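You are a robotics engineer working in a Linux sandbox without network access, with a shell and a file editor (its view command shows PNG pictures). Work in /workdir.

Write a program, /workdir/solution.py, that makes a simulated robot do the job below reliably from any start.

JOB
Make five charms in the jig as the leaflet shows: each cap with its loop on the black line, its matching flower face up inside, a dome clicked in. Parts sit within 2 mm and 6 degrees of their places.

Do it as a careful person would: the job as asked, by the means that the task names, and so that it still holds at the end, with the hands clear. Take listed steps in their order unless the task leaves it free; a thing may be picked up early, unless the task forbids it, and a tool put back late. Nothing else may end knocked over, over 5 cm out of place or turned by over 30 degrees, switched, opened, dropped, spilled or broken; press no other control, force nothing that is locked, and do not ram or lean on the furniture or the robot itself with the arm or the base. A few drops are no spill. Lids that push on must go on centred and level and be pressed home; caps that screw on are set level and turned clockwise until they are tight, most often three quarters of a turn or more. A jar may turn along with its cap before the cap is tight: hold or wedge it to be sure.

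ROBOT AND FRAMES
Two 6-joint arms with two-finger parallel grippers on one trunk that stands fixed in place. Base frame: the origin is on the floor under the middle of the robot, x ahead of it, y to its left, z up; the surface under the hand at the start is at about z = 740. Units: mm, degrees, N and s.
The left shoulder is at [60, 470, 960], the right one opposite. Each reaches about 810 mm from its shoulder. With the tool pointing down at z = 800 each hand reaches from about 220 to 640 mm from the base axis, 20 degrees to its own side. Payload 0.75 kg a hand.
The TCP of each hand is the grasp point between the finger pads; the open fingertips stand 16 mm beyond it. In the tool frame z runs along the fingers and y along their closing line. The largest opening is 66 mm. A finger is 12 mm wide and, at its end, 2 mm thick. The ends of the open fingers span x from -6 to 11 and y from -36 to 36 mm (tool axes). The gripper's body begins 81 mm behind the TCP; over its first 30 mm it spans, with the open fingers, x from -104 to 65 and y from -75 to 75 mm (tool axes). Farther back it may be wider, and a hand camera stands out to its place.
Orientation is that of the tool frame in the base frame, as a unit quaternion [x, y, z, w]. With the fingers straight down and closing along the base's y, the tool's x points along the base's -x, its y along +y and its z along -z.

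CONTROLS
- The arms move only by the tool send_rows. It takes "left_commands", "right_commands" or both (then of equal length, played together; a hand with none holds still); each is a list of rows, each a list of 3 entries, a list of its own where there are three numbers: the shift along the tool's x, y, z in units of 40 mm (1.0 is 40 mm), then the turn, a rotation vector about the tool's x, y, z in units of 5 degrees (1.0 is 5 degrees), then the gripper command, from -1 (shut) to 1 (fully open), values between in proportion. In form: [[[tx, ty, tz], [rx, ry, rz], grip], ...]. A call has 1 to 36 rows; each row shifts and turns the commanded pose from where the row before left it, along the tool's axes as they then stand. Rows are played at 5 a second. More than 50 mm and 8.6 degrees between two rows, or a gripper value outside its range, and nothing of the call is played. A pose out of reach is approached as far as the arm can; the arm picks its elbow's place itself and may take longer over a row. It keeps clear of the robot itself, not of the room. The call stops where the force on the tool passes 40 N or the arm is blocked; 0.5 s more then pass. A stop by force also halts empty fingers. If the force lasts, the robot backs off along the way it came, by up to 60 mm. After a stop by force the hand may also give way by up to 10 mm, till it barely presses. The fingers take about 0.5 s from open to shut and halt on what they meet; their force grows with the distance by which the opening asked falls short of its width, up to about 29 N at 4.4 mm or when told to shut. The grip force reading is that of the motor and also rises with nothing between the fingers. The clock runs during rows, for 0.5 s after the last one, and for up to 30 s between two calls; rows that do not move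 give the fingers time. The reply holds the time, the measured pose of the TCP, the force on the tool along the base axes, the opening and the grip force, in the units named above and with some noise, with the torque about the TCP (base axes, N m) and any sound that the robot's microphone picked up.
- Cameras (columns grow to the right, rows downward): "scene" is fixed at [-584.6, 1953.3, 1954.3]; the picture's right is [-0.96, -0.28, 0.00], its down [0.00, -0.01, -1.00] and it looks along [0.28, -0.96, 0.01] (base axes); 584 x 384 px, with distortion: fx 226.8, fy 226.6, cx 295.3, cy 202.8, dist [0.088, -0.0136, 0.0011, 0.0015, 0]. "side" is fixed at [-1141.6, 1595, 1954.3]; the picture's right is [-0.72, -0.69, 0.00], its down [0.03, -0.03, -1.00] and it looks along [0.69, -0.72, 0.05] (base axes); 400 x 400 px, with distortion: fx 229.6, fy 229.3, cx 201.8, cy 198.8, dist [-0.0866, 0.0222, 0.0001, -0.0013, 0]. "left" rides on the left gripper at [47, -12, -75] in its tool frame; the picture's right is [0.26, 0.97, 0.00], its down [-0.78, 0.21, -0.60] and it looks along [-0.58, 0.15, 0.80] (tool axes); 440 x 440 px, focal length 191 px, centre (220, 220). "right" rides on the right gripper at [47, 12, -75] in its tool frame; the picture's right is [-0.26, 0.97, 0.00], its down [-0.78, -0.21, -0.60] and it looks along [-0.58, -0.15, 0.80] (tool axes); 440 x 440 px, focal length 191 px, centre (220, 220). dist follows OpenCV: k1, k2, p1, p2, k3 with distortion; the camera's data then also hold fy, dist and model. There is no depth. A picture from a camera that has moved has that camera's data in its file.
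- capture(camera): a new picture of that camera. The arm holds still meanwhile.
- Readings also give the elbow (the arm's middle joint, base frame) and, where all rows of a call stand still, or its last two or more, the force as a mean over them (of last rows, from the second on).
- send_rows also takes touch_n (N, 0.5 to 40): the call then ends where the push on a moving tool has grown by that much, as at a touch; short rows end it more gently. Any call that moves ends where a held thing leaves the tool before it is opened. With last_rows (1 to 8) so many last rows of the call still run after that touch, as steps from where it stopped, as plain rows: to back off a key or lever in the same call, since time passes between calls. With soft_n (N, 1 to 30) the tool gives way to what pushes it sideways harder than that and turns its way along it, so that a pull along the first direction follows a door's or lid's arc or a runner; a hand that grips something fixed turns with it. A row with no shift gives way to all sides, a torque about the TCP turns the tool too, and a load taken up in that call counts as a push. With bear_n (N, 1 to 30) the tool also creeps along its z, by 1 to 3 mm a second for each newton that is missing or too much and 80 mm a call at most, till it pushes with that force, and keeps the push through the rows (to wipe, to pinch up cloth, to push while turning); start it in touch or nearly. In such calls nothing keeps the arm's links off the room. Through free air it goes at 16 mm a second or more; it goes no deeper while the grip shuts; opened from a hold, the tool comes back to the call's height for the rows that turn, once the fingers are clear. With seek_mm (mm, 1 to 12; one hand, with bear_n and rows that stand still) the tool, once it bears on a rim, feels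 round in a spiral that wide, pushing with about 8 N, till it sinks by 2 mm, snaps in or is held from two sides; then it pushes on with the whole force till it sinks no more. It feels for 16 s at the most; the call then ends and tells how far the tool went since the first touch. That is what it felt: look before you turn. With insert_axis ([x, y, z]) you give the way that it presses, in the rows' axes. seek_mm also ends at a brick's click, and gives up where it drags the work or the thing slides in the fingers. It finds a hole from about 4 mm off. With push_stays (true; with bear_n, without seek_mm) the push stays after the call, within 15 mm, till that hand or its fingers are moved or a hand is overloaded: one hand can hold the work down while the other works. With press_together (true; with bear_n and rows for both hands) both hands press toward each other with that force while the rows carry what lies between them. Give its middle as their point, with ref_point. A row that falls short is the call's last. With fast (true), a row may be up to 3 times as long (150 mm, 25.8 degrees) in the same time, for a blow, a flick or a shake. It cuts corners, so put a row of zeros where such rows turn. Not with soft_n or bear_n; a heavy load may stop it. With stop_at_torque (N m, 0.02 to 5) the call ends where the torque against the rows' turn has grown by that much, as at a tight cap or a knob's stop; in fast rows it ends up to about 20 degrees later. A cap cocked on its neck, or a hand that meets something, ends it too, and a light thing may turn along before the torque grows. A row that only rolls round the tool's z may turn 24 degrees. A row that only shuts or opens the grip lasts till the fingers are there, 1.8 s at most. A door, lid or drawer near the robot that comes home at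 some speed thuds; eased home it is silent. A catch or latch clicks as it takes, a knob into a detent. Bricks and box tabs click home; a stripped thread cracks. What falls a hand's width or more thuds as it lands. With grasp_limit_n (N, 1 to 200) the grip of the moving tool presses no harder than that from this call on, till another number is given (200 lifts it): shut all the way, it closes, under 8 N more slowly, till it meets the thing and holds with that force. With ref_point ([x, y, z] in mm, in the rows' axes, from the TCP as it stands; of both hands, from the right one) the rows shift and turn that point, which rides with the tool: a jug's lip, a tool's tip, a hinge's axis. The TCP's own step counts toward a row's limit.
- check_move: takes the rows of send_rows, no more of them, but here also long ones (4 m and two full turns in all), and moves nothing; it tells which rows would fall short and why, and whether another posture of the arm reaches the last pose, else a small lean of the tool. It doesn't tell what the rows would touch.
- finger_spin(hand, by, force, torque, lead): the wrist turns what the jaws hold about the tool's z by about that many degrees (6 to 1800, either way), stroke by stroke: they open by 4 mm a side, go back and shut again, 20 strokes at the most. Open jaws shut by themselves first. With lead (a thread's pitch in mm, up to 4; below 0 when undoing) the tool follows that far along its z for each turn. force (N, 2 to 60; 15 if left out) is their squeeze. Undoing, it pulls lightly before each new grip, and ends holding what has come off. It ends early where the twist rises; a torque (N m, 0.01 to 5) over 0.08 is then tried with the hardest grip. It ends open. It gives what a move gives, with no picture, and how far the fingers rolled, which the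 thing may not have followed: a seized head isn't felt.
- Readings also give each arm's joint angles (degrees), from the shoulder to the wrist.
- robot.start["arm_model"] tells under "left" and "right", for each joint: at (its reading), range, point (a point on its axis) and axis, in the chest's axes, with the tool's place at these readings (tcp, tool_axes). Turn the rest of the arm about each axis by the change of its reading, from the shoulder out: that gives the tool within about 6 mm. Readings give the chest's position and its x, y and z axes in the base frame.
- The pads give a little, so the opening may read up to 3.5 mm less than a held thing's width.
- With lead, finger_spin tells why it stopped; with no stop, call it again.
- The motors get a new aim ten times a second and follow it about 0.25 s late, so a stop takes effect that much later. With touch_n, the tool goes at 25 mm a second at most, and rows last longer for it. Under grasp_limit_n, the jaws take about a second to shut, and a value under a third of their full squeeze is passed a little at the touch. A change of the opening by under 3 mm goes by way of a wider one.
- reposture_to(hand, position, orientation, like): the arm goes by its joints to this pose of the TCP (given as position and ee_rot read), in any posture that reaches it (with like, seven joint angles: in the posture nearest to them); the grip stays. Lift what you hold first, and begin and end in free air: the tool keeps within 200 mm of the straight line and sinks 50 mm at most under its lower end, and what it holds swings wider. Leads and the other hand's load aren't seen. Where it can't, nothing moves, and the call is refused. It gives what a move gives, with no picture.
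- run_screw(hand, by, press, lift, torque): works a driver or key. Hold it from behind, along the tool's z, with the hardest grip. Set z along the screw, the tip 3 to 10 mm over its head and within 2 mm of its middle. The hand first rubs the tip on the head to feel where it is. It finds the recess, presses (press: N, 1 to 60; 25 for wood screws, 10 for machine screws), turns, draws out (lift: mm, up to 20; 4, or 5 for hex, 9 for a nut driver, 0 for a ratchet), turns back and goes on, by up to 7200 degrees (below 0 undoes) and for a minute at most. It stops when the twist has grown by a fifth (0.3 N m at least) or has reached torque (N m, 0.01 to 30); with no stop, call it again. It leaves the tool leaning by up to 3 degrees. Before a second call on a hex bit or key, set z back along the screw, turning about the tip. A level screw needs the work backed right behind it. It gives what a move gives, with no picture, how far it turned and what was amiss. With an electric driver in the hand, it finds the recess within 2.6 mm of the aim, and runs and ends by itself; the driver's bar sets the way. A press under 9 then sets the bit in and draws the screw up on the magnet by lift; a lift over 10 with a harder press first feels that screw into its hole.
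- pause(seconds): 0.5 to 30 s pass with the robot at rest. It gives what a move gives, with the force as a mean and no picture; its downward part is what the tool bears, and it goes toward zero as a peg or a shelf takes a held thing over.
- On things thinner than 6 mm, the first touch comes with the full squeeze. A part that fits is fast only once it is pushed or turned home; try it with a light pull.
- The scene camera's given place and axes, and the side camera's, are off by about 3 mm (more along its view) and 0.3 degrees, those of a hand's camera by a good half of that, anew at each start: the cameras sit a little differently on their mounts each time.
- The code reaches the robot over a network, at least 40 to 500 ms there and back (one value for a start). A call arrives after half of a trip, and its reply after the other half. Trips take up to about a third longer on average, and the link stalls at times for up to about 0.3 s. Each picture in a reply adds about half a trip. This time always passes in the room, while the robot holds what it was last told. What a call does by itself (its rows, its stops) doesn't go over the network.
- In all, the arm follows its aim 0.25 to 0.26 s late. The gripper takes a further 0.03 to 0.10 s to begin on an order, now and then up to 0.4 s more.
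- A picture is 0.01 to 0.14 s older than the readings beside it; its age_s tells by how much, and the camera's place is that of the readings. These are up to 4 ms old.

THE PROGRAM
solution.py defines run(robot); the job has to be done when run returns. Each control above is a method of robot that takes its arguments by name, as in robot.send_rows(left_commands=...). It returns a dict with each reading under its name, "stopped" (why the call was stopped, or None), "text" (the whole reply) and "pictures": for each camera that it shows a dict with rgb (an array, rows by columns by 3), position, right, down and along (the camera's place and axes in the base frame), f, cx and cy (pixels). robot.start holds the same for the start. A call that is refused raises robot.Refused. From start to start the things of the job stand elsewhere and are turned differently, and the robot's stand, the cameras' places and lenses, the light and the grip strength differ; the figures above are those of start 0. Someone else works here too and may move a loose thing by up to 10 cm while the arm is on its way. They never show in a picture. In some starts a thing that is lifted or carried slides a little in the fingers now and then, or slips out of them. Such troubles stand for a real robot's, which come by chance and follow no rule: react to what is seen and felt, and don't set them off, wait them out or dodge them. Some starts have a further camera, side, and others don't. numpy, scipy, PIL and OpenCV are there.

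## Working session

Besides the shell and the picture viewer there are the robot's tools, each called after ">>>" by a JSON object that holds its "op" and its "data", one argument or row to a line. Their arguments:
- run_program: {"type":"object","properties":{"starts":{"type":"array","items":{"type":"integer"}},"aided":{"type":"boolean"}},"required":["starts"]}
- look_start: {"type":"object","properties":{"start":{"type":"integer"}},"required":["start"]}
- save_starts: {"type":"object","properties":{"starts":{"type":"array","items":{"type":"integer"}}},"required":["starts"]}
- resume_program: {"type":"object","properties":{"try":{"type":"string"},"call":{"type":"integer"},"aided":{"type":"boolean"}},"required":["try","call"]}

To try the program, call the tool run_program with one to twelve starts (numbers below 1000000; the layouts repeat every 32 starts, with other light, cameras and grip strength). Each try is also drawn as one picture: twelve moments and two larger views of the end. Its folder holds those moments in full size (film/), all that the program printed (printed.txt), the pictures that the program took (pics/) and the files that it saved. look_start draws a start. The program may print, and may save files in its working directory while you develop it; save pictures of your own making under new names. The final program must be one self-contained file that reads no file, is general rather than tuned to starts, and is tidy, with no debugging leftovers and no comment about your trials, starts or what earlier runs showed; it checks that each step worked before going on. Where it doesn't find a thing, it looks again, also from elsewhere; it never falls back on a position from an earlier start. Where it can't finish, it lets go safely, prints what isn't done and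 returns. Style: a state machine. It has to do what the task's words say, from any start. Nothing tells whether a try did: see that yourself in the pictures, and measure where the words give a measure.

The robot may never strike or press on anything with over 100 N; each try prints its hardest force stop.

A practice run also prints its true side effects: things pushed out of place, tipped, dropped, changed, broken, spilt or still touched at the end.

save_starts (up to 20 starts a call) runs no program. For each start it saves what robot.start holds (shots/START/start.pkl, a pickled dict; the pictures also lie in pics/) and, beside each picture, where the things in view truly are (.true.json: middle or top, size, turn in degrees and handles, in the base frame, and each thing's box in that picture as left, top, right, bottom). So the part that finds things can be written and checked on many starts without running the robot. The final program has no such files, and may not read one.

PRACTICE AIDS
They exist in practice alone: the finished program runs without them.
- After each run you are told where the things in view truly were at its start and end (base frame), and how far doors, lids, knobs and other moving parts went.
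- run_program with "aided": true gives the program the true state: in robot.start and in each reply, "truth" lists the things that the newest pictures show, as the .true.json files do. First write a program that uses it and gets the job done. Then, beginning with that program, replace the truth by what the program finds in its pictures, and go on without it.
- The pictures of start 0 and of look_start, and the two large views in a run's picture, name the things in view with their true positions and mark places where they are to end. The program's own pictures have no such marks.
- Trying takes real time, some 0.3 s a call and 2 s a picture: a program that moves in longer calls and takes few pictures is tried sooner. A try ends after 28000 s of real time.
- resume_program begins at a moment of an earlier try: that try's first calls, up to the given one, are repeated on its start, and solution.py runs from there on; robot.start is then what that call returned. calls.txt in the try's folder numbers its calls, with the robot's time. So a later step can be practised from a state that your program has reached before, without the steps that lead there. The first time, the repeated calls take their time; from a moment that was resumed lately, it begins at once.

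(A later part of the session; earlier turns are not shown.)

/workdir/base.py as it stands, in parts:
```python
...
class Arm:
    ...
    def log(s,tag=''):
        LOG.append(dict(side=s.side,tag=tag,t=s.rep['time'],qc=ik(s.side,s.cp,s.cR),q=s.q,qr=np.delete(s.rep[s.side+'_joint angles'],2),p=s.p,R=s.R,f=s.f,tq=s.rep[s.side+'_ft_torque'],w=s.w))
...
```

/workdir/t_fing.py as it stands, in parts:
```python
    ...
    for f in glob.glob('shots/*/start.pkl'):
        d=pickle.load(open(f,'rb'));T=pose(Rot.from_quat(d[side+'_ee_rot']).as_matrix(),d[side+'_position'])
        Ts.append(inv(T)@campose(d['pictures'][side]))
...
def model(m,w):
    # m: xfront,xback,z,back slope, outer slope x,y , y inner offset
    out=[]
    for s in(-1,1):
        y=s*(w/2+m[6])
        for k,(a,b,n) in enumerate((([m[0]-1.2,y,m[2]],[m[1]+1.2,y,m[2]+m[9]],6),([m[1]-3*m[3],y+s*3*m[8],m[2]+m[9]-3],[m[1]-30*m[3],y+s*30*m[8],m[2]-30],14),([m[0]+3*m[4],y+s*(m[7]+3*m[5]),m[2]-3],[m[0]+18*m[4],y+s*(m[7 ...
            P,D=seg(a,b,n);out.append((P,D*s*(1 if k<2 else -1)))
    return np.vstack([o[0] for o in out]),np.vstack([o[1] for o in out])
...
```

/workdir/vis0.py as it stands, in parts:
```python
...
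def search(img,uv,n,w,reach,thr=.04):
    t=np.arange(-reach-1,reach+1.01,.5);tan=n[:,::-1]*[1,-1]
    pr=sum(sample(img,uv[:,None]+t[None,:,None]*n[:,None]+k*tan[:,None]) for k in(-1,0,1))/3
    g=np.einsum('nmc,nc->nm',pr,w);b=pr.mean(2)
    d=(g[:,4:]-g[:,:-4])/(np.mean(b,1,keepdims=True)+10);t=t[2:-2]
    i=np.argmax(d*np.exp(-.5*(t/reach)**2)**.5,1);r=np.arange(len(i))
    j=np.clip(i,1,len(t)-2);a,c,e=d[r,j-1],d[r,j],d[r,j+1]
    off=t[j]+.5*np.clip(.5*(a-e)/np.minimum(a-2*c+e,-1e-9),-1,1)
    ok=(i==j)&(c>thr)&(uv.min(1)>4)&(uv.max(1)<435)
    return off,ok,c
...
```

View /workdir/v/a.png

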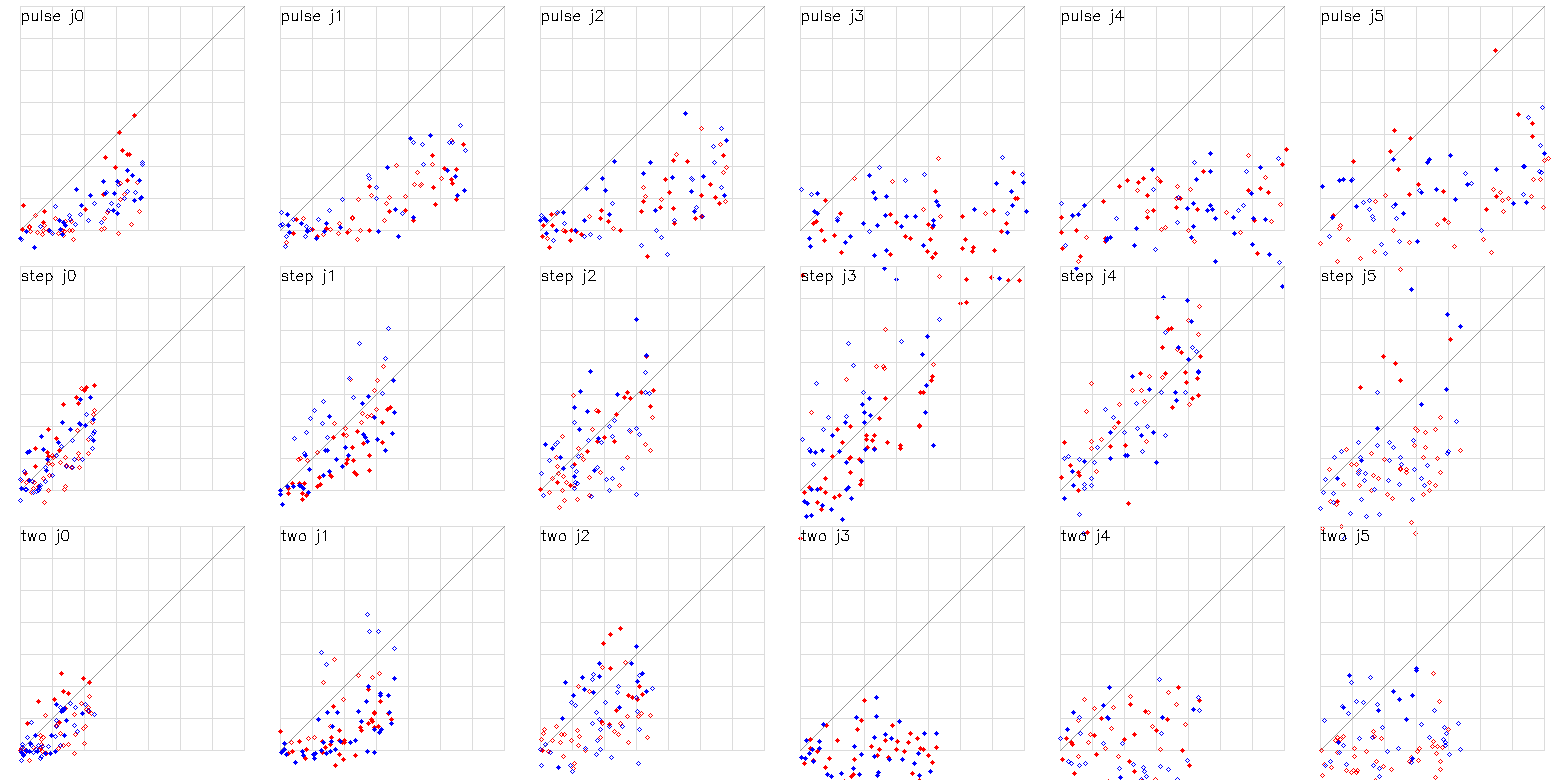

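```bash
mkdir -p /workdir/src; cd /workdir/src; cat > a_geom.py <<'E'
"""Makes five bottle-cap charms in the jig, in the order of the leaflet.

The arms are soft and read their own pose only roughly, so every pick and placement is steered by the
hand cameras: models of the fingers, the jig and the parts are fitted to edges in the pictures.
Units: mm, degrees, N. A pose is a 4 x 4 matrix in the base frame.
"""
import itertools
from dataclasses import dataclass, field

import cv2
import numpy as np

SIDES = ("left", "right")
COLOURS = ("red", "yellow", "blue", "green", "purple")  # pockets 1 to 5


# ---------------------------------------------------------------------------- geometry

def unit(v):
    v = np.asarray(v, float)
    return v / np.maximum(np.linalg.norm(v, axis=-1, keepdims=True), 1e-12)


def norm(v):
    return float(np.linalg.norm(v))


def wrap(angle):
    return (angle + 180.0) % 360.0 - 180.0


def bearing(v):
    return float(np.degrees(np.arctan2(v[1], v[0])))


def angle_between(a, b):
    return float(np.degrees(np.arccos(np.clip(unit(a) @ unit(b), -1, 1))))


def turn(vector):
    """The rotation matrix of a rotation vector."""
    return cv2.Rodrigues(np.radians(np.asarray(vector, float)))[0]


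def turn_vector(rotation):
    return np.degrees(cv2.Rodrigues(np.ascontiguousarray(rotation[:3, :3]))[0].ravel())


def about_y(angle):
    c, s = np.cos(np.radians(angle)), np.sin(np.radians(angle))
    return np.array([[c, 0, s], [0, 1, 0], [-s, 0, c]])


def about_z(angle):
    c, s = np.cos(np.radians(angle)), np.sin(np.radians(angle))
    return np.array([[c, -s, 0], [s, c, 0], [0, 0, 1]])


def from_quaternion(q):
    q = unit(q)
    return turn(unit(q[:3]) * np.degrees(2 * np.arctan2(norm(q[:3]), q[3])))


def pose(rotation=None, position=(0, 0, 0)):
    result = np.eye(4)
    if rotation is not None:
        result[:3, :3] = rotation
    result[:3, 3] = position
    return result


def inverse(t):
    return pose(t[:3, :3].T, -t[:3, :3].T @ t[:3, 3])


def carry(t, points):
    """Points given in the frame t, in the frame that t is given in."""
    return np.asarray(points, float) @ t[:3, :3].T + t[:3, 3]


def shifted(t, by):
    return pose(t[:3, :3], t[:3, 3] + by)


def varied(t, change):
    """t shifted by change[:3] and turned by change[3:], both in its own axes."""
    return t @ pose(turn(change[3:]), change[:3])


def difference(a, b):
    """The change that varies a into b."""
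    d = inverse(a) @ b
    return np.r_[d[:3, 3], turn_vector(d)]


def tilt_of(t):
    return angle_between(t[:3, 2], (0, 0, 1))


def flat_distance(a, b):
    return float(np.hypot(a[0] - b[0], a[1] - b[1]))


def leaning(heading, lean):
    """Tool axes with the fingers down, tipped by lean toward heading; the closing line stays level."""
    return about_z(heading) @ about_y(180.0 - lean)


def heading_of(t):
    return wrap(bearing(t[:3, 1]) - 90.0)


# ---------------------------------------------------------------------------- the robot's build

SHOULDER = {"left": np.array([60.0, 470.0, 960.0]), "right": np.array([60.0, -470.0, 960.0])}
MIRROR = {"left": -1.0, "right": 1.0}
UPPER_ARM, FOREARM, HAND_LENGTH = np.array([59.6, 0.0, 300.0]), 300.0, 199.75
WRIST_REACH = 594.0
TIP = np.array([3.9, 0.0, 15.6])  # middle between the fingertips' end edges, tool frame
TIP_HALF_WIDTH = 5.1
FULL_OPENING = 66.0
CAMERA_MOUNT = {
    "left": pose(about_z(165.18) @ about_y(36.61) @ about_z(-90.03), (47.35, -12.45, -75.7)),
    "right": pose(about_z(-165.13) @ about_y(36.64) @ about_z(-90.01), (47.3, 12.55, -76.0)),
}


def tool_at(side, q):
    """The tool's pose at the six joint angles q, by the nominal build."""
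    m = MIRROR[side]
    upper = about_z(m * q[0]) @ about_y(q[1])
    fore = upper @ about_y(q[2])
    hand = fore @ about_z(m * q[3]) @ about_y(q[4]) @ about_z(m * q[5])
    return pose(hand, SHOULDER[side] + upper @ UPPER_ARM + fore[:, 2] * FOREARM + hand[:, 2] * HAND_LENGTH)


def wrist_of(side, t):
    """The wrist's place as seen from the shoulder."""
    return t[:3, 3] - t[:3, 2] * HAND_LENGTH - SHOULDER[side]


def joints_at(side, t):
    """The inverse of tool_at, with the elbow up and the wrist bent down."""
    m, wrist, upper = MIRROR[side], wrist_of(side, t), norm(UPPER_ARM)
    crook = np.degrees(np.arctan2(UPPER_ARM[0], UPPER_ARM[2]))
    bend = np.arccos(np.clip((wrist @ wrist - upper ** 2 - FOREARM ** 2) / (2 * upper * FOREARM), -1, 1))
    slope = np.arctan2(np.hypot(*wrist[:2]), wrist[2]) - np.arctan2(FOREARM * np.sin(bend), upper + FOREARM * np.cos(bend))
    swing, shoulder, elbow = bearing(wrist), np.degrees(slope) - crook, np.degrees(bend) + crook
    w = (about_z(swing) @ about_y(shoulder + elbow)).T @ t[:3, :3]
    roll, pitch, spin = np.degrees([np.arctan2(w[1, 2], w[0, 2]), np.arccos(np.clip(w[2, 2], -1, 1)),
                                    np.arctan2(w[2, 1], -w[2, 0])])
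    return np.array([m * swing, shoulder, elbow, m * roll, pitch, m * spin])


class Calibration:
    """A Kalman filter on how the arms truly differ from their readings, fed with views of the jig.

    Each arm has six joint offsets, two sags, a shift of its base and a shift and turn of its hand;
    the last six states are the jig's pose.
    """
    SPREAD = np.r_[1.5, 1.5, 1.5, 4.0, 2.0, 3.0, 0.6, 0.6, [1.0] * 3, [0.6] * 3, [0.3] * 3]
    NOISE = np.r_[[0.5] * 3, [0.2] * 3]
    JIG_SPREAD = np.r_[[50.0] * 3, [15.0] * 3]

    def __init__(self):
        n = len(self.SPREAD)
        self.block = {"left": slice(0, n), "right": slice(n, 2 * n)}
        self.state = np.zeros(2 * n + 6)
        self.covariance = np.diag(np.r_[self.SPREAD, self.SPREAD, self.JIG_SPREAD] ** 2)
        self.jig = None

    @staticmethod
    def _slack(errors, q):
        fore, upper = np.sin(np.radians([q[1] + q[2], q[1] + 11.0]))
        return errors[:6] + [0, errors[6] * (upper + fore - 1.6), errors[7] * (fore - 0.9), 0, 0, 0]

    def tool(self, side, q, state=None):
        """Where the tool truly is when the joints read q."""
        e = (self.state if state is None else state)[self.block[side]]
        return varied(shifted(tool_at(side, q + self._slack(e, q)), e[8:11]), e[11:17])

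    def joints(self, side, t):
        """What the joints read when the tool truly is at t."""
        e = self.state[self.block[side]]
        q = joints_at(side, shifted(t @ inverse(varied(np.eye(4), e[11:17])), -e[8:11]))
        return q - self._slack(e, q - e[:6])

    def forget_jig(self, rough):
        """Starts the jig's pose afresh, because it was first found or has been moved."""
        self.jig = rough
        self.covariance[-6:] = 0
        self.covariance[:, -6:] = 0
        self.covariance[-6:, -6:] = np.diag(self.JIG_SPREAD ** 2)

    def _expectation(self, side, q, seen, state):
        def misfit(s):
            return difference(seen, inverse(self.tool(side, q, s)) @ varied(self.jig, s[-6:]))
        value, slope = misfit(state), np.zeros((6, len(state)))
        for i in itertools.chain(range(len(state))[self.block[side]], range(len(state))[-6:]):
            slope[:, i] = (misfit(state + 0.01 * np.eye(len(state))[i]) - value) / 0.01
        return value, slope

    def learn(self, side, q, seen, covariance):
        """Takes in the jig's pose as seen in the tool frame."""
        lever = np.eye(6)
        lever[:3, 3:] = np.cross(np.eye(3), inverse(seen)[:3, 3]).T * -np.pi / 180
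        noise = covariance + lever @ np.diag(self.NOISE ** 2) @ lever.T
        state = self.state
        for attempt in range(3):
            value, slope = self._expectation(side, q, seen, state)
            spread = slope @ self.covariance @ slope.T + noise
            if attempt == 0 and value @ np.linalg.solve(spread, value) > 60:
                self.forget_jig(self.tool(side, q) @ seen)
                continue
            gain = self.covariance @ slope.T @ np.linalg.inv(spread)
            state = self.state - gain @ (value + slope @ (self.state - state))
        self.covariance = self.covariance - gain @ spread @ gain.T
        self.jig = varied(self.jig, state[-6:])
        self.state = np.r_[state[:-6], np.zeros(6)]

E
cat > b_view.py <<'E'

# ---------------------------------------------------------------------------- pictures and edge fitting

@dataclass
class Edges:
    """Points on a thing's edges. Going along direction, the colour rises by contrast toward the right."""
    points: np.ndarray
    directions: np.ndarray
    contrast: np.ndarray

    def __add__(self, other):
        return Edges(*(np.vstack([a, b]) for a, b in zip(vars(self).values(), vars(other).values())))

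    def __getitem__(self, keep):
        return Edges(*(a[keep] for a in vars(self).values()))


NO_EDGES = Edges(*np.zeros((3, 0, 3)))
BRIGHTER, DARKER = np.ones(3), -np.ones(3)


def edges_through(points, directions, contrast):
    return Edges(points, unit(directions), np.tile(contrast / np.abs(contrast).sum(), (len(points), 1)))


def line(a, b, count, contrast):
    a, b = np.array(a, float), np.array(b, float)
    return edges_through(a + (np.arange(count)[:, None] + 0.5) / count * (b - a), np.tile(b - a, (count, 1)), contrast)


def ring(radius, z=0.0, count=36, start=0.0, end=360.0):
    angles = np.radians(start + (np.arange(count) + 0.5) / count * (end - start))
    return np.c_[radius * np.cos(angles), radius * np.sin(angles), np.full(count, z)]


def arc(centre, radius, count, contrast, start=0.0, end=360.0):
    """An edge round centre; contrast is the outside's colour less the inside's."""
    spokes = ring(radius, 0.0, count, start, end)
    return edges_through(spokes + centre, np.cross((0, 0, 1), spokes), contrast)


def rectangle(x0, x1, y0, y1, spacing, contrast):
    corners = [(x0, y0, 0), (x1, y0, 0), (x1, y1, 0), (x0, y1, 0), (x0, y0, 0)]
    return sum((line(a, b, max(1, round(norm(np.subtract(a, b)) / spacing)), contrast)
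                for a, b in zip(corners, corners[1:])), NO_EDGES)


def finger_edges(opening):
    """The outline of the two fingertips, in the tool frame."""
    result = NO_EDGES
    for s in (-1, 1):
        def at(x, y, z):
            return x, s * (opening / 2 + y), z
        for a, b, count in ((at(7.8, 0, 15.63), at(-0.1, 0, 15.63), 6),
                            (at(-2.3, 0.27, 12.63), at(-11.5, 2.7, -14.37), 14),
                            (at(11.9, 10.39, -2.37), at(9.5, 1.99, 12.63), 14)):
            result += line(*(a, b)[::s], count, BRIGHTER)
    return result


FINGER_BLOCKS = (  # corners of convex blocks that cover a finger; y counts outward from its inner face
    [(9.2, 0, 15.8), (9.2, 0.6, 15.8), (-1.5, 0, 15.8), (-28, 6.5, -62), (-28, 28, -62), (16.5, 3.5, -28), (16.5, 26, -28)],
    [(16.5, 3.5, -28), (16.5, 26, -28), (23, 4, -35), (23, 28, -35), (25, 5, -48), (25, 30, -48),
     (19, 6, -70), (19, 36, -70), (-20, 6, -62), (-20, 30, -62)],
)


@dataclass
class Fit:
    pose: np.ndarray
    support: float  # share of the visible edge points that lie on an edge of the picture
    count: int  # how many do
    covariance: np.ndarray


class View:
    """One picture of a hand camera, with the pose that the hand had."""

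    def __init__(self, picture, tool, mount, opening, gains):
        self.rgb = np.asarray(picture["rgb"], np.float32) * gains.astype(np.float32)
        self.focal = picture["f"]
        self.centre = np.array([picture["cx"], picture["cy"]]) - 0.5
        self.tool, self.mount = tool, mount
        self.free = np.zeros(self.rgb.shape[:2], np.uint8)
        self.free[3:-12, 3:-3] = 1
        for block, s in itertools.product(FINGER_BLOCKS, (-1, 1)):
            self.hide(carry(tool, (np.array(block, float) + (0, opening / 2, 0)) * (1, s, 1)))

    @property
    def camera(self):
        return self.tool @ self.mount

    def project(self, points):
        p = carry(inverse(self.camera), points)
        return self.centre + self.focal * p[..., :2] / np.maximum(p[..., 2:], 1.0)

    def on_level(self, pixels, z):
        """Where the rays through these pixels meet the level z."""
        pixels, camera = np.asarray(pixels, float), self.camera
        rays = np.concatenate([(pixels - self.centre) / self.focal, np.ones_like(pixels[..., :1])], -1) @ camera[:3, :3].T
        return camera[:3, 3] + rays * (z - camera[2, 3]) / np.minimum(rays[..., 2:], -1e-3)

    def hide(self, points):
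        """Marks what lies behind the hull of these points as not to be seen."""
        hull = cv2.convexHull(np.clip(self.project(points), -3000, 3000).round().astype(np.int32))
        cv2.fillConvexPoly(self.free, hull, 0)
        cv2.polylines(self.free, [hull], True, 0, 3)

    @staticmethod
    def _sample(image, pixels, how):
        flat = pixels.reshape(-1, 2).astype(np.float32)
        grid = np.resize(flat, (len(flat) // 1024 + 1, 1024, 2))
        values = cv2.remap(image, grid, None, how, borderMode=cv2.BORDER_REPLICATE)
        return values.reshape(-1, *image.shape[2:])[:len(flat)].reshape(*pixels.shape[:-1], *image.shape[2:])

    def colours(self, pixels):
        return self._sample(self.rgb, pixels, cv2.INTER_LINEAR)

    def sees(self, pixels):
        return self._sample(self.free, pixels, cv2.INTER_NEAREST) > 0

    def lay(self, edges, t):
        """The pixels of a thing's edge points, and the edges' normals there."""
        pixels = self.project(carry(t, edges.points))
        along = unit(self.project(carry(t, edges.points + 0.1 * edges.directions)) - pixels)
        return pixels, along[:, ::-1] * (-1, 1)

    def best_shift(self, edges, pixels, normals, reach):
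        """The shift in the picture at which the edges as a whole meet most contrast."""
        steps = np.arange(-reach, reach + 0.1, 1.0 if reach <= 12 else 2.0)
        shifts = np.array(list(itertools.product(steps, steps)))
        at = pixels + shifts[:, None]
        outer, inner = self.colours(at + 1.5 * normals), self.colours(at - 1.5 * normals)
        rise = ((outer - inner) * edges.contrast).sum(-1) / ((outer + inner).mean(-1) / 2 + 10)
        return shifts[np.argmax((np.clip(rise, -0.25, 0.25) * self.sees(at)).sum(1))]

    def find_edges(self, edges, pixels, normals, reach, least):
        """How far along each normal the picture's edge lies, and whether there is one."""
        steps = np.arange(-reach - 1.5, reach + 1.51, 0.5)
        at = pixels[:, None] + steps[:, None] * normals[:, None]
        profile = sum(self.colours(at + k * (normals[:, ::-1] * (1, -1))[:, None]) for k in (-0.8, 0, 0.8)) / 3
        level = np.einsum("nmc,nc->nm", profile, edges.contrast)
        rise, steps = (level[:, 4:] - level[:, :-4]) / (profile.mean((1, 2))[:, None] + 10), steps[2:-2]
        peak = np.zeros_like(rise)
        peak[:, 1:-1] = (rise[:, 1:-1] >= rise[:, :-2]) & (rise[:, 1:-1] >= rise[:, 2:])
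        merit = peak * rise * np.exp(-0.25 * (steps / reach) ** 2)
        rows, best = np.arange(len(rise)), np.clip(np.argmax(merit, 1), 1, len(steps) - 2)
        before, top, after = (rise[rows, best + k] for k in (-1, 0, 1))
        offset = steps[best] + np.clip(0.25 * (before - after) / np.minimum(before - 2 * top + after, -1e-9), -0.5, 0.5)
        return offset, (merit[rows, best] > 0) & (top > least)

    def fit(self, model, t, spread, shift=8, reaches=(4, 2.5, 1.5), least=0.04):
        """Fits a thing's pose to the picture, starting from t, which is known to within spread.

        model gives the edges that face the camera, from the camera's place in the thing's frame.
        """
        start, prior = t, np.diag(1 / np.square(spread))
        for reach in ([0] if shift else []) + list(reaches):
            edges = model(carry(inverse(t), self.camera[:3, 3]))
            pixels, normals = self.lay(edges, t)
            visible = self.sees(pixels + 1.5 * normals) & self.sees(pixels - 1.5 * normals)
            if visible.sum() < 8:
                return Fit(start, 0.0, 0, np.linalg.inv(prior))
            edges, pixels, normals = edges[visible], pixels[visible], normals[visible]
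            if reach:
                offset, found = self.find_edges(edges, pixels, normals, reach, least)
            else:
                offset, found = normals @ self.best_shift(edges, pixels, normals, shift), np.ones(len(pixels), bool)
            target, scale = pixels + offset[:, None] * normals, max(0.4, reach / 3) if reach else 50.0
            for _ in range(3):
                local = inverse(self.camera) @ t
                p = carry(local, edges.points)
                misfit = ((self.centre + self.focal * p[:, :2] / p[:, 2:] - target) * normals).sum(1)
                slope = self.focal / p[:, 2:] * np.c_[normals, -(normals * p[:, :2]).sum(1) / p[:, 2]] @ local[:3, :3]
                slope = np.c_[slope, np.radians(np.cross(edges.points, slope))]
                weighted = slope.T * (found / (1 + (misfit / scale) ** 2))
                information = weighted @ slope + prior
                t = varied(t, -np.linalg.solve(information, weighted @ misfit + prior @ difference(start, t)))
        good = found & (np.abs(misfit) < 0.9)
        return Fit(t, float(good.mean()), int(good.sum()), np.linalg.inv(information))


def fit_mount(view, opening):
    """The camera's true place on the hand, from where the fingertips show; None if they don't show well."""
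    view.free[:] = 1
    edges = finger_edges(opening)
    fit = view.fit(lambda eye: edges, view.tool, [3.0] * 3 + [0.01] * 3, shift=9, reaches=(5, 3, 2, 1.5), least=0.12)
    return inverse(fit.pose) @ view.camera if fit.support > 0.85 else None


# ---------------------------------------------------------------------------- the jig

JIG_HALF = np.array([140.0, 36.0])  # its frame: middle of the top face, x toward pocket 5, y toward the lines
PITCH, POCKET_Y, POCKET_RADIUS, POCKET_DEPTH, LABEL_Y = 52.0, 2.0, 16.7, 4.2, -26.4
LABEL_RGB = np.array([[200, 45, 55], [240, 195, 45], [50, 95, 190], [50, 160, 80], [135, 65, 180]], float)
WHITE_RGB, WOOD_RGB = np.array([235.0, 232.0, 222.0]), np.array([215.0, 160.0, 110.0])
HUES = np.array([355.0, 45.0, 218.0, 135.0, 277.0])
JIG_TOP = 769.0  # about


def pocket_x(pocket):
    return (pocket - 2) * PITCH


def jig_edges(filled=()):
    result = rectangle(-140, 140, -36, 36, 9, np.array([-1, 0, 0.8])) + rectangle(-135, 135, -33.95, -18.8, 4.5, WOOD_RGB - WHITE_RGB)
    for pocket in range(5):
        x, rise = pocket_x(pocket), WHITE_RGB - LABEL_RGB[pocket]
        result += arc((x + 11.75, LABEL_Y, 0), 6.73, 6, rise, -70, 70) + arc((x - 11.75, LABEL_Y, 0), 6.73, 6, rise, 110, 250)
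        mark = rectangle(x - 1.02, x + 1.02, 19.7, 34.75, 2.5, BRIGHTER)
        result += mark[mark.points[:, 1] > 28] if pocket in filled else mark + arc((x, POCKET_Y, 0), POCKET_RADIUS, 20, BRIGHTER)
    return result


def colour_masks(rgb, least_saturation):
    """For each of the five colours, the pixels that have it."""
    hue, saturation, value = np.moveaxis(cv2.cvtColor(np.ascontiguousarray(rgb, np.float32), cv2.COLOR_RGB2HSV), -1, 0)
    widths, floors = (17, 9, 24, 38, 30), least_saturation + np.array([0.17, 0.27, 0.05, 0.0, 0.0])
    return [(np.abs(wrap(hue - h)) < w) & (saturation > s) & (value > 28) for h, w, s in zip(HUES, widths, floors)]


def guess_jig(view):
    """Rough poses of the jig, the likeliest first, from its row of coloured labels."""
    spots = []
    for pocket, mask in enumerate(colour_masks(cv2.GaussianBlur(view.rgb, (0, 0), 0.8), 0.28)):
        for contour in cv2.findContours(mask.astype(np.uint8) & view.free, cv2.RETR_EXTERNAL, cv2.CHAIN_APPROX_NONE)[0]:
            outline = view.on_level(contour[:, 0], JIG_TOP)[:, :2].astype(np.float32)
            moments = cv2.moments(cv2.convexHull(outline))
            if len(contour) > 10 and 110 < moments["m00"] < 900:
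                spots.append((pocket, np.array([moments["m10"], moments["m01"]]) / moments["m00"]))
    guesses = {}
    for (i, a), (j, b) in itertools.combinations(spots, 2):
        if i == j or not 0.8 < norm(b - a) / abs(j - i) / PITCH < 1.25:
            continue
        step = (b - a) / (j - i)
        members = tuple(n for n, (k, c) in enumerate(spots) if norm(a + (k - i) * step - c) < 7)
        pockets, places = np.array([spots[n][0] for n in members]), np.array([spots[n][1] for n in members])
        step, middle = np.polyfit(pockets - 2, places, 1)
        eye = view.camera[:3, 3]
        label = eye + (np.r_[middle, JIG_TOP] - eye) * PITCH / norm(step)
        guesses[members] = pose(about_z(bearing(step)), label) @ pose(None, (0, -LABEL_Y, 0))
    return [guesses[members] for members in sorted(guesses, key=len, reverse=True)[:3]]


def fit_jig(view, expected, filled):
    """The jig's pose in this view, looked for first where it is expected and then anywhere; or None."""
    edges = jig_edges(filled)

    def settled(t, spread, shift, reaches):
        fit = view.fit(lambda eye: edges, t, spread, shift, reaches)
        return fit if fit.support > 0.68 and fit.count > 45 else None

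    loose = np.r_[[20.0] * 3, [6.0] * 3]
    fit = None if expected is None else settled(expected, loose, 8, (5, 3, 2, 1.5, 1.5))
    if fit and fit.support > 0.8:
        return fit
    for guess in guess_jig(view):
        tries = [settled(guess @ pose(turn((roll, 0, 0))), loose, 8, (8, 6, 4, 3, 2, 1.5, 1.5)) for roll in (0, -8, 8)]
        tries = [t for t in tries + [fit] if t]
        if tries:
            return max(tries, key=lambda t: t.count)
    return fit


def colour_gains(view, jig):
    """Gains on red, green and blue that make the jig's label strip white; None if too little of it shows."""
    pixels = view.project(carry(jig, [(x + dx, LABEL_Y + dy, 0) for x in (-78, -26, 26, 78)
                                      for dx in (-2, 0, 2) for dy in (-3, 0, 3)]))
    colours = view.colours(pixels)[view.sees(pixels)]
    if len(colours) < 9:
        return None
    gains = np.median(WHITE_RGB / colours, 0)
    return gains / gains.mean()

E
cd ..; cat > dev.py <<'E'
import pickle,glob,json,sys,time
for _f in sorted(glob.glob('/workdir/src/[a-e]_*.py')): exec(compile(open(_f).read(),_f,'exec'))
np.set_printoptions(precision=2,suppress=True,linewidth=170)
def show(view,pts=(),scale=2,box=None,mask=False,gamma=1):
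    img=np.clip(view.rgb,0,255).copy()
    if gamma!=1: img=255*(img/255)**gamma
    if mask: img[view.free==0]=img[view.free==0]*.6+np.array([60,0,60])
    im=cv2.resize(img.astype('u1')[...,::-1],None,fx=scale,fy=scale,interpolation=cv2.INTER_CUBIC).copy()
    for uv,col in pts:
        for u,v in np.clip(uv,-999,999): cv2.circle(im,(int((u+.5)*scale*16),int((v+.5)*scale*16)),12,col,-1,cv2.LINE_AA,4)
    if box is not None:
        w=int((box[2]-box[0])*scale);h=int((box[3]-box[1])*scale)
        im=cv2.warpAffine(im,np.float32([[1,0,-int(box[0]*scale)],[0,1,-int(box[1]*scale)]]),(w,h))
    return im
def label(im,t): cv2.putText(im,str(t),(2,12),0,.4,(0,255,255),1);return im
def grid(ims,cols):
    ims=ims+[0*ims[0]]*(-len(ims)%cols)
    return np.vstack([np.hstack(ims[i:i+cols]) for i in range(0,len(ims),cols)])
def campose(p):
    u,_,v=np.linalg.svd(np.array([p['right'],p['down'],p['along']]).T);return pose(u@v,p['position'])
E
cat > t1.py <<'E'
exec(open('dev.py').read())
ims=[];n=0
for f in sorted(glob.glob('shots/*/start.pkl')):
    d=pickle.load(open(f,'rb'));s=f.split('/')[1];out=[]
    T={t['name']:t for f in glob.glob(f'shots/{s}/pics/*.true.json') for t in json.load(open(f))['things']}['charm jig']
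    for side in SIDES:
        p=d['pictures'][side];tool=campose(p)@inverse(CAMERA_MOUNT[side])
        m=fit_mount(View(p,tool,CAMERA_MOUNT[side],66,np.ones(3)),66)
        v=View(p,tool,CAMERA_MOUNT[side] if m is None else m,66,np.ones(3))
        t0=time.time();fit=fit_jig(v,None,())
        out.append(('-' if m is None else 'm')+(f' {fit.support:.2f} {fit.count} d{flat_distance(fit.pose[:3,3],T["centre"]):.0f} y{wrap(bearing(fit.pose[:3,0])-T["yaw"]):.0f}' if fit else ' none'))
    print(s,out,end=' | ');n+=1
    if n%4==0: print()
L=[l for l in pickle.load(open('runs/007_start1/log.pkl','rb')) if 'pic' in l and l['tag']=='fing']
for l in L[::2]+[L[3],L[9]]:
    side=l['side'];p=l['pic'];tool=campose(p)@inverse(CAMERA_MOUNT[side])
    if l['w']>65: m=fit_mount(View(p,tool,CAMERA_MOUNT[side],66,np.ones(3)),66);mm={**locals().get('mm',{}),side:m};print(m[:3,3]-CAMERA_MOUNT[side][:3,3])
    ims.append(show(View(p,tool,mm[side],l['w'],np.ones(3)),scale=.9,mask=True))
cv2.imwrite('v/a.png',grid(ims,4))
E
python3 t1.py
```

```text
0 ['m 0.87 357 d24 y-1', 'm none'] | 1 ['m 0.82 164 d25 y-1', 'm 0.78 94 d14 y-5'] | 10 ['m 0.77 294 d7 y-1', 'm none'] | 1001 ['m 0.73 132 d7 y0', 'm 0.78 214 d20 y2'] | 
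11 ['m none', 'm none'] | 12 ['m 0.75 211 d3 y1', 'm 0.79 283 d5 y0'] | 123456 ['m 0.91 351 d22 y-1', 'm none'] | 129 ['m 0.79 214 d22 y-2', 'm none'] | 
13 ['m 0.86 228 d8 y0', 'm 0.85 371 d17 y-4'] | 14 ['m 0.91 333 d9 y2', 'm none'] | 15 ['m 0.90 272 d20 y-2', 'm 0.83 189 d14 y1'] | 16 ['m 0.87 348 d15 y4', 'm none'] | 
17 ['m 0.84 338 d19 y-5', 'm none'] | 18 ['m 0.91 153 d3 y4', 'm 0.80 349 d9 y1'] | 19 ['m 0.91 279 d7 y-0', 'm 0.95 277 d4 y2'] | 2 ['m none', 'm 0.89 387 d23 y-2'] | 
20 ['m 0.91 305 d3 y-0', 'm 0.89 321 d13 y0'] | 2002 ['m 0.85 182 d9 y4', 'm 0.83 354 d10 y1'] | 21 ['m 0.89 348 d15 y-0', 'm 0.72 225 d6 y-3'] | 22 ['m 0.84 342 d6 y-1', 'm 0.77 332 d11 y1'] | 
23 ['m none', 'm 0.93 344 d22 y7'] | 234567 ['m 0.85 264 d8 y-3', 'm 0.83 178 d7 y3'] | 24 ['m none', 'm none'] | 25 ['m 0.71 263 d2 y1', 'm none'] | 
26 ['m 0.83 192 d17 y-2', 'm 0.87 293 d27 y-2'] | 27 ['m none', 'm 0.94 206 d1 y-0'] | 28 ['m 1.00 213 d9 y2', 'm 0.86 266 d20 y-2'] | 29 ['m 0.84 184 d27 y1', 'm 0.84 310 d29 y3'] | 
3 ['m 0.89 236 d15 y-2', 'm 0.87 238 d10 y-2'] | 30 ['m none', 'm none'] | 3003 ['m 0.86 345 d25 y0', 'm 0.92 383 d1 y-0'] | 31 ['m none', 'm 0.91 385 d19 y-1'] | 
33 ['m 0.77 199 d24 y-2', 'm none'] | 345678 ['m 0.81 308 d13 y2', 'm 0.88 233 d8 y0'] | 4 ['m 0.88 349 d11 y-2', 'm 0.94 325 d12 y-0'] | 4004 ['m 0.75 301 d14 y-1', 'm 0.76 266 d12 y0'] | 
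5 ['m 0.95 288 d20 y1', 'm 0.84 269 d30 y3'] | 55555 ['m 0.74 143 d15 y-1', 'm none'] | 6 ['m 0.72 248 d8 y1', 'm 0.81 252 d7 y-1'] | 65 ['m none', 'm 0.89 254 d17 y-4'] | 
66666 ['m 0.88 350 d7 y-1', 'm 0.91 184 d2 y1'] | 7 ['m 0.91 350 d4 y-3', 'm 0.86 268 d4 y2'] | 777777 ['m none', 'm 0.94 364 d15 y1'] | 8 ['m 0.91 315 d21 y1', 'm 0.74 215 d12 y-6'] | 
888888 ['m 0.93 190 d14 y-4', 'm 0.85 264 d14 y3'] | 9 ['m none', 'm 0.73 277 d21 y2'] | 97 ['m none', 'm 0.73 214 d21 y-4'] | 999999 ['m none', 'm none'] | 
[ 0.33 -0.49 -0.73]
[ 1.21 -1.01 -0.03]
```

View /workdir/v/a.png

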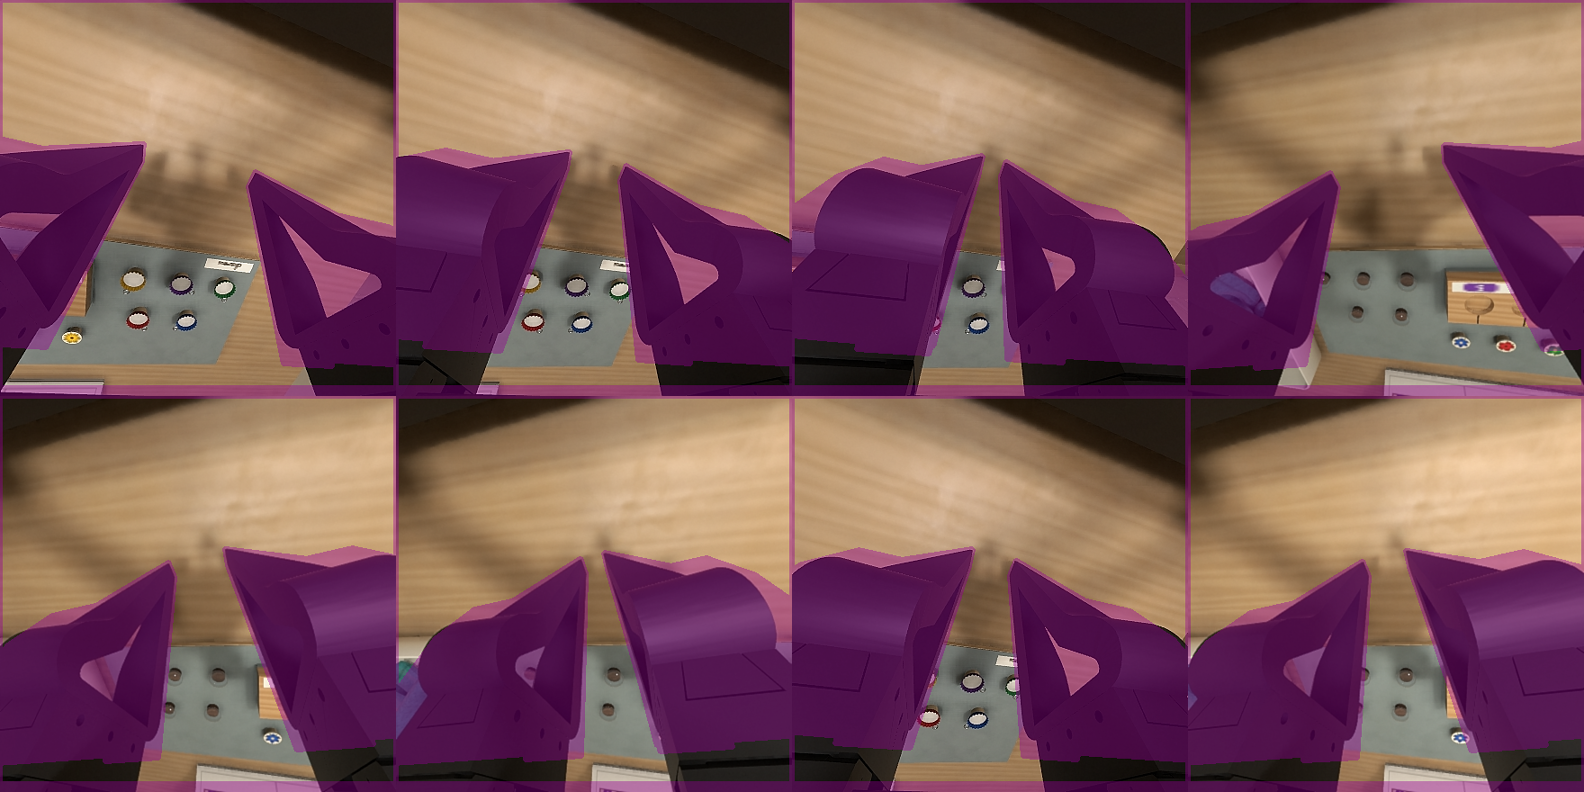

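```bash
cd /workdir/src; cat > d_arm.py <<'E'

# ---------------------------------------------------------------------------- the arms

class Setback(Exception):
    """A step didn't work; the job can go on by looking again."""


def tip_of(tool):
    return carry(tool, TIP)


def tool_with_tip(axes, tip):
    return pose(axes, np.asarray(tip, float) - axes @ TIP)


class Arm:
    """One arm with its gripper and camera. All poses are true ones, by way of the calibration.

    Friction makes each joint rest short of its aim. That lag is learnt for both directions and added
    to the aim; what is left over is taken out by settle.
    """
    SCATTER = np.array([0.09, 0.14, 0.14, 0.15, 0.15])  # of a joint's small step, degrees

    def __init__(self, robot, side, calibration):
        self.robot, self.side, self.calibration = robot, side, calibration
        self.mount, self.gains = CAMERA_MOUNT[side], np.ones(3)
        self.grip = FULL_OPENING
        self.lag = {1: np.array([0.3, 0.2, 0.55, 0.15, 0.1, 0.25]), -1: np.array([-0.3, -1.1, -0.15, -0.15, -0.3, -0.25])}
        self.way = np.zeros(6)
        self._read(robot.start)
        self.aim = self.q.copy()

    def _read(self, reply):
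        self.reply = reply
        self.q = joints_at(self.side, pose(from_quaternion(reply[self.side + "_ee_rot"]), reply[self.side + "_position"]))
        self.opening = float(reply[self.side + "_width"])
        self.push = float(reply[self.side + "_ft_force"][2])

    @property
    def tool(self):
        return self.calibration.tool(self.side, self.q)

    @property
    def tip(self):
        return tip_of(self.tool)

    def joints(self, tool):
        return self.calibration.joints(self.side, tool)

    def look(self):
        picture = self.robot.capture(camera=self.side)["pictures"][self.side]
        u, _, v = np.linalg.svd(np.array([picture["right"], picture["down"], picture["along"]]).T)
        self.q = joints_at(self.side, pose(u @ v, picture["position"]) @ inverse(CAMERA_MOUNT[self.side]))
        return View(picture, self.tool, self.mount, self.opening, self.gains)

    def play(self, aims, **options):
        """Sends these joint aims as rows, and returns all that the replies said."""
        rows, said = [], ""
        for aim in aims:
            aim = np.r_[aim[:2], max(aim[2], 22.0), aim[3:]]
            step = difference(tool_at(self.side, self.aim), tool_at(self.side, aim))
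            for _ in range(parts := int(max(norm(step[:3]) / 42, norm(step[3:]) / 7.5)) + 1):
                following = self.aim + (aim - self.aim) / parts
                step = difference(tool_at(self.side, self.aim), tool_at(self.side, following))
                rows.append([(step[:3] / 40).tolist(), (step[3:] / 5).tolist(), 2 * self.grip / FULL_OPENING - 1])
                self.aim, parts = following, parts - 1
        for first in range(0, len(rows), 36):
            self._read(self.robot.send_rows(**{self.side + "_commands": rows[first:first + 36]}, **options))
            said += self.reply["text"]
            if self.reply["stopped"]:
                if "commanded pose is now the measured" in self.reply["text"] + self.reply["stopped"]:
                    self.aim, self.way = self.q.copy(), np.zeros(6)
                raise Setback(f"the {self.side} arm was {self.reply['stopped']}")
        return said

    def set_grip(self, opening, rows=1, **options):
        self.grip = float(np.clip(opening, 0.0, FULL_OPENING))
        return self.play([self.aim] * rows, **options)

    def _lags(self):
        return np.where(self.way > 0, self.lag[1], np.where(self.way < 0, self.lag[-1], (self.lag[1] + self.lag[-1]) / 2))

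    def _learn_lags(self, moved, rate):
        surprise = np.clip(self.aim - self.q - self._lags(), -0.6, 0.6) * moved * rate
        for way in (1, -1):
            self.lag[way] = self.lag[way] + surprise * np.where(self.way == way, 1.0, 0.4)

    def _line(self, start, goal, step, swing):
        """Poses from start to goal: the tip goes straight, and the hand turns the way its wrist allows."""
        ends = []
        for tool in (start, goal):
            ahead = bearing(wrist_of(self.side, tool))
            heading = ahead + wrap(heading_of(tool) - ahead)
            ends.append((tip_of(tool), heading, about_z(-heading) @ tool[:3, :3]))
        (p0, h0, r0), (p1, h1, r1) = ends
        tipping = turn_vector(r0.T @ r1)
        count = int(np.ceil(max(norm(p1 - p0) / step, np.hypot(h1 - h0, norm(tipping)) / swing))) + 1
        for s in np.arange(1, count + 1) / count:
            s = 0.5 * s + 0.5 * s * s * (3 - 2 * s)
            tool = tool_with_tip(about_z(h0 + s * (h1 - h0)) @ r0 @ turn(s * tipping), p0 + s * (p1 - p0))
            wrist = wrist_of(self.side, tool)
            excess = np.hypot(*wrist[:2]) - np.sqrt((WRIST_REACH + 5) ** 2 - wrist[2] ** 2)
            yield shifted(tool, -max(0.0, excess) * unit(wrist * (1, 1, 0)))

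    def move(self, *goals, step=30.0, swing=6.0, **options):
        """Goes through the goals on straight lines, by at most about step mm and swing degrees a row."""
        aims, start, anchor, travelled = [], self.tool, self.q.copy(), np.zeros(6)
        for goal in goals:
            for tool in self._line(start, goal, step, swing):
                q = self.joints(tool)
                going = np.abs(q - anchor) > 0.08
                way = np.where(going, np.sign(q - anchor), self.way)
                travelled = np.where(way == self.way, travelled, 0.0) + going * np.abs(q - anchor)
                self.way, anchor = way, np.where(going, q, anchor)
                aims.append(q + self._lags())
            start = goal
        said = self.play(aims + aims[-1:], **options)
        self._learn_lags(travelled > 0.6, 0.3)
        return said

    def _nudge(self, goal, point, tolerance):
        """The joint steps that best take out a small error. Each joint that moves adds scatter, so few do."""
        def error(q):
            tool = self.calibration.tool(self.side, q)
            return np.r_[(carry(goal, point) - carry(tool, point)) / tolerance, turn_vector(goal @ inverse(tool))[:2] / 1.3]
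        now = error(self.q)
        slope = np.array([(now - error(self.q + 0.05 * e)) / 0.05 for e in np.eye(6)[:5]]).T
        options = []
        for joints in (list(c) for n in (1, 2, 3, 4, 5) for c in itertools.combinations(range(5), n)):
            steps = np.zeros(6)
            steps[joints] = np.linalg.solve(slope[:, joints].T @ slope[:, joints] + 0.3 * np.eye(len(joints)), slope[:, joints].T @ now)
            cost = norm(now - slope @ steps[:5]) ** 2 + 0.5 * norm(slope[:, joints] * self.SCATTER[joints]) ** 2
            options.append((cost, steps))
        return min(options, key=lambda option: option[0])[1]

    def settle(self, goal, tolerance, point=TIP, spin=1.5, tries=8):
        """Corrects till point, which rides with the tool, is within tolerance (flat, upright) of its goal."""
        for attempt in range(tries + 1):
            error, twist = carry(goal, point) - carry(self.tool, point), difference(self.tool, goal)[3:]
            placed = np.hypot(*error[:2]) < tolerance[0] and abs(error[2]) < tolerance[1] and norm(twist[:2]) < 2.5
            if placed and abs(twist[2]) < spin or attempt == tries:
                return placed and abs(twist[2]) < spin
            steps = np.zeros(6) if placed else self._nudge(goal, point, np.array(tolerance)[[0, 0, 1]])
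            left = difference(self.calibration.tool(self.side, self.q + steps), goal)[5]
            steps[5] = MIRROR[self.side] * left * (abs(left) > 0.6 * spin)
            way = np.where(steps != 0, np.sign(steps), self.way)
            onward, self.way = way == self.way, way
            fresh = self.q + steps + self._lags()
            further = np.clip(self.aim + 0.85 * steps, fresh - 0.35, fresh + 0.35)
            aim = np.where(steps == 0, self.aim, np.where(onward, further, fresh - 0.15 * steps))
            before = self.q
            self.play([aim, aim])
            self._learn_lags((self.q - before) * np.sign(steps) > 0.12, 0.15)

E
cd ..; cat > exp.py <<'E'
import pickle
np.set_printoptions(precision=2,suppress=True,linewidth=170)
LOG=[]
def axes_for(side,tip,dh=0,t0=0):
    h=bearing(tip-SHOULDER[side])+dh
    for t in range(t0,60):
        T=tool_with_tip(leaning(h,t),tip)
        if norm(wrist_of(side,T))<585: return T
def run(robot):
    cal=Calibration();arms={s:Arm(robot,s,cal) for s in SIDES};rng=np.random.default_rng(1)
    tr={t['name']:t for t in robot.start['truth']};B=np.array(tr['charms project board']['centre']);J=np.array(tr['charm jig']['centre'])
    def shot(a,tag):
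        v=a.look();LOG.append(dict(side=a.side,tag=tag,q=a.q,way=a.way,aim=a.aim,w=a.opening,rgb=v.rgb.astype('u1'),mount=a.mount));return v
    def park(a): a.move(axes_for(a.side,np.array([300,-MIRROR[a.side]*330,950.])))
    for a in arms.values(): park(a)
    for s,a in arms.items():
        m=fit_mount(shot(a,'park'),a.opening);a.mount=m
        n=0
        while n<13:
            tip=J+[rng.uniform(-20,80),rng.uniform(-60,100)*-MIRROR[s],rng.uniform(50,130) if n else 130]
            T=axes_for(s,tip,rng.uniform(-110,110) if n else 0,int(rng.uniform(-10,30)) if n else 0)
            if T is None or joints_at(s,T)[4]<22 or tilt_of(T)<140: continue
            n+=1;a.move(T);e=a.tip-tip_of(T);v=shot(a,'jig');fit=fit_jig(v,cal.jig,())
            if fit:
                if cal.jig is None: cal.forget_jig(fit.pose)
                d=difference(cal.jig,fit.pose);cal.learn(s,a.q,inverse(v.tool)@fit.pose,fit.covariance)
            print(s,'err',e,fit and (round(fit.support,2),fit.count,d))
        G=axes_for(s,carry(cal.jig,[0,0,25]),0,5);a.move(shifted(G,[0,0,60]),G)
        for k in range(24):
            g=shifted(G,rng.uniform(-2,2,3))
            if k%3==0: a.move(shifted(g,[0,0,15]),g,step=8)
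            e=a.tip-tip_of(g);t0=a.reply['time'];ok=a.settle(g,(.6,.9),tries=10)
            print('settle',ok,e,a.tip-tip_of(g),round(a.reply['time']-t0,1));shot(a,'small')
        print(a.lag)
        a.move(shifted(G,[0,0,70]))
        spots={'left':[(-2,207),(-72,189),(-3,272),(-72,315),(-73,255),(40,120),(40,60)],'right':[(40,-120),(40,-60),(40,0),(-75,-190),(-75,-252),(-5,-205),(-5,-275)]}[s]
        for k,(dx,dy) in enumerate(spots):
            p=np.r_[B[:2]+(dx,dy),760]
            T=axes_for(s,p+[0,0,45],(0,40,-40)[k%3] if dx<0 else 0,(0,15,25)[k%3])
            a.move(shifted(T,[0,0,25]),T);shot(a,'part');a.move(shifted(T,[0,0,-30]));shot(a,'part');a.move(shifted(T,[0,0,25]))
        park(a)
    print(cal.state,cal.jig)
    pickle.dump(dict(log=LOG,board=B,jig=tr['charm jig'],cal=cal.state,jigpose=cal.jig),open('log.pkl','wb'))
E
cat src/[a-d]_*.py exp.py > solution.py
```

```text
(no output)
```

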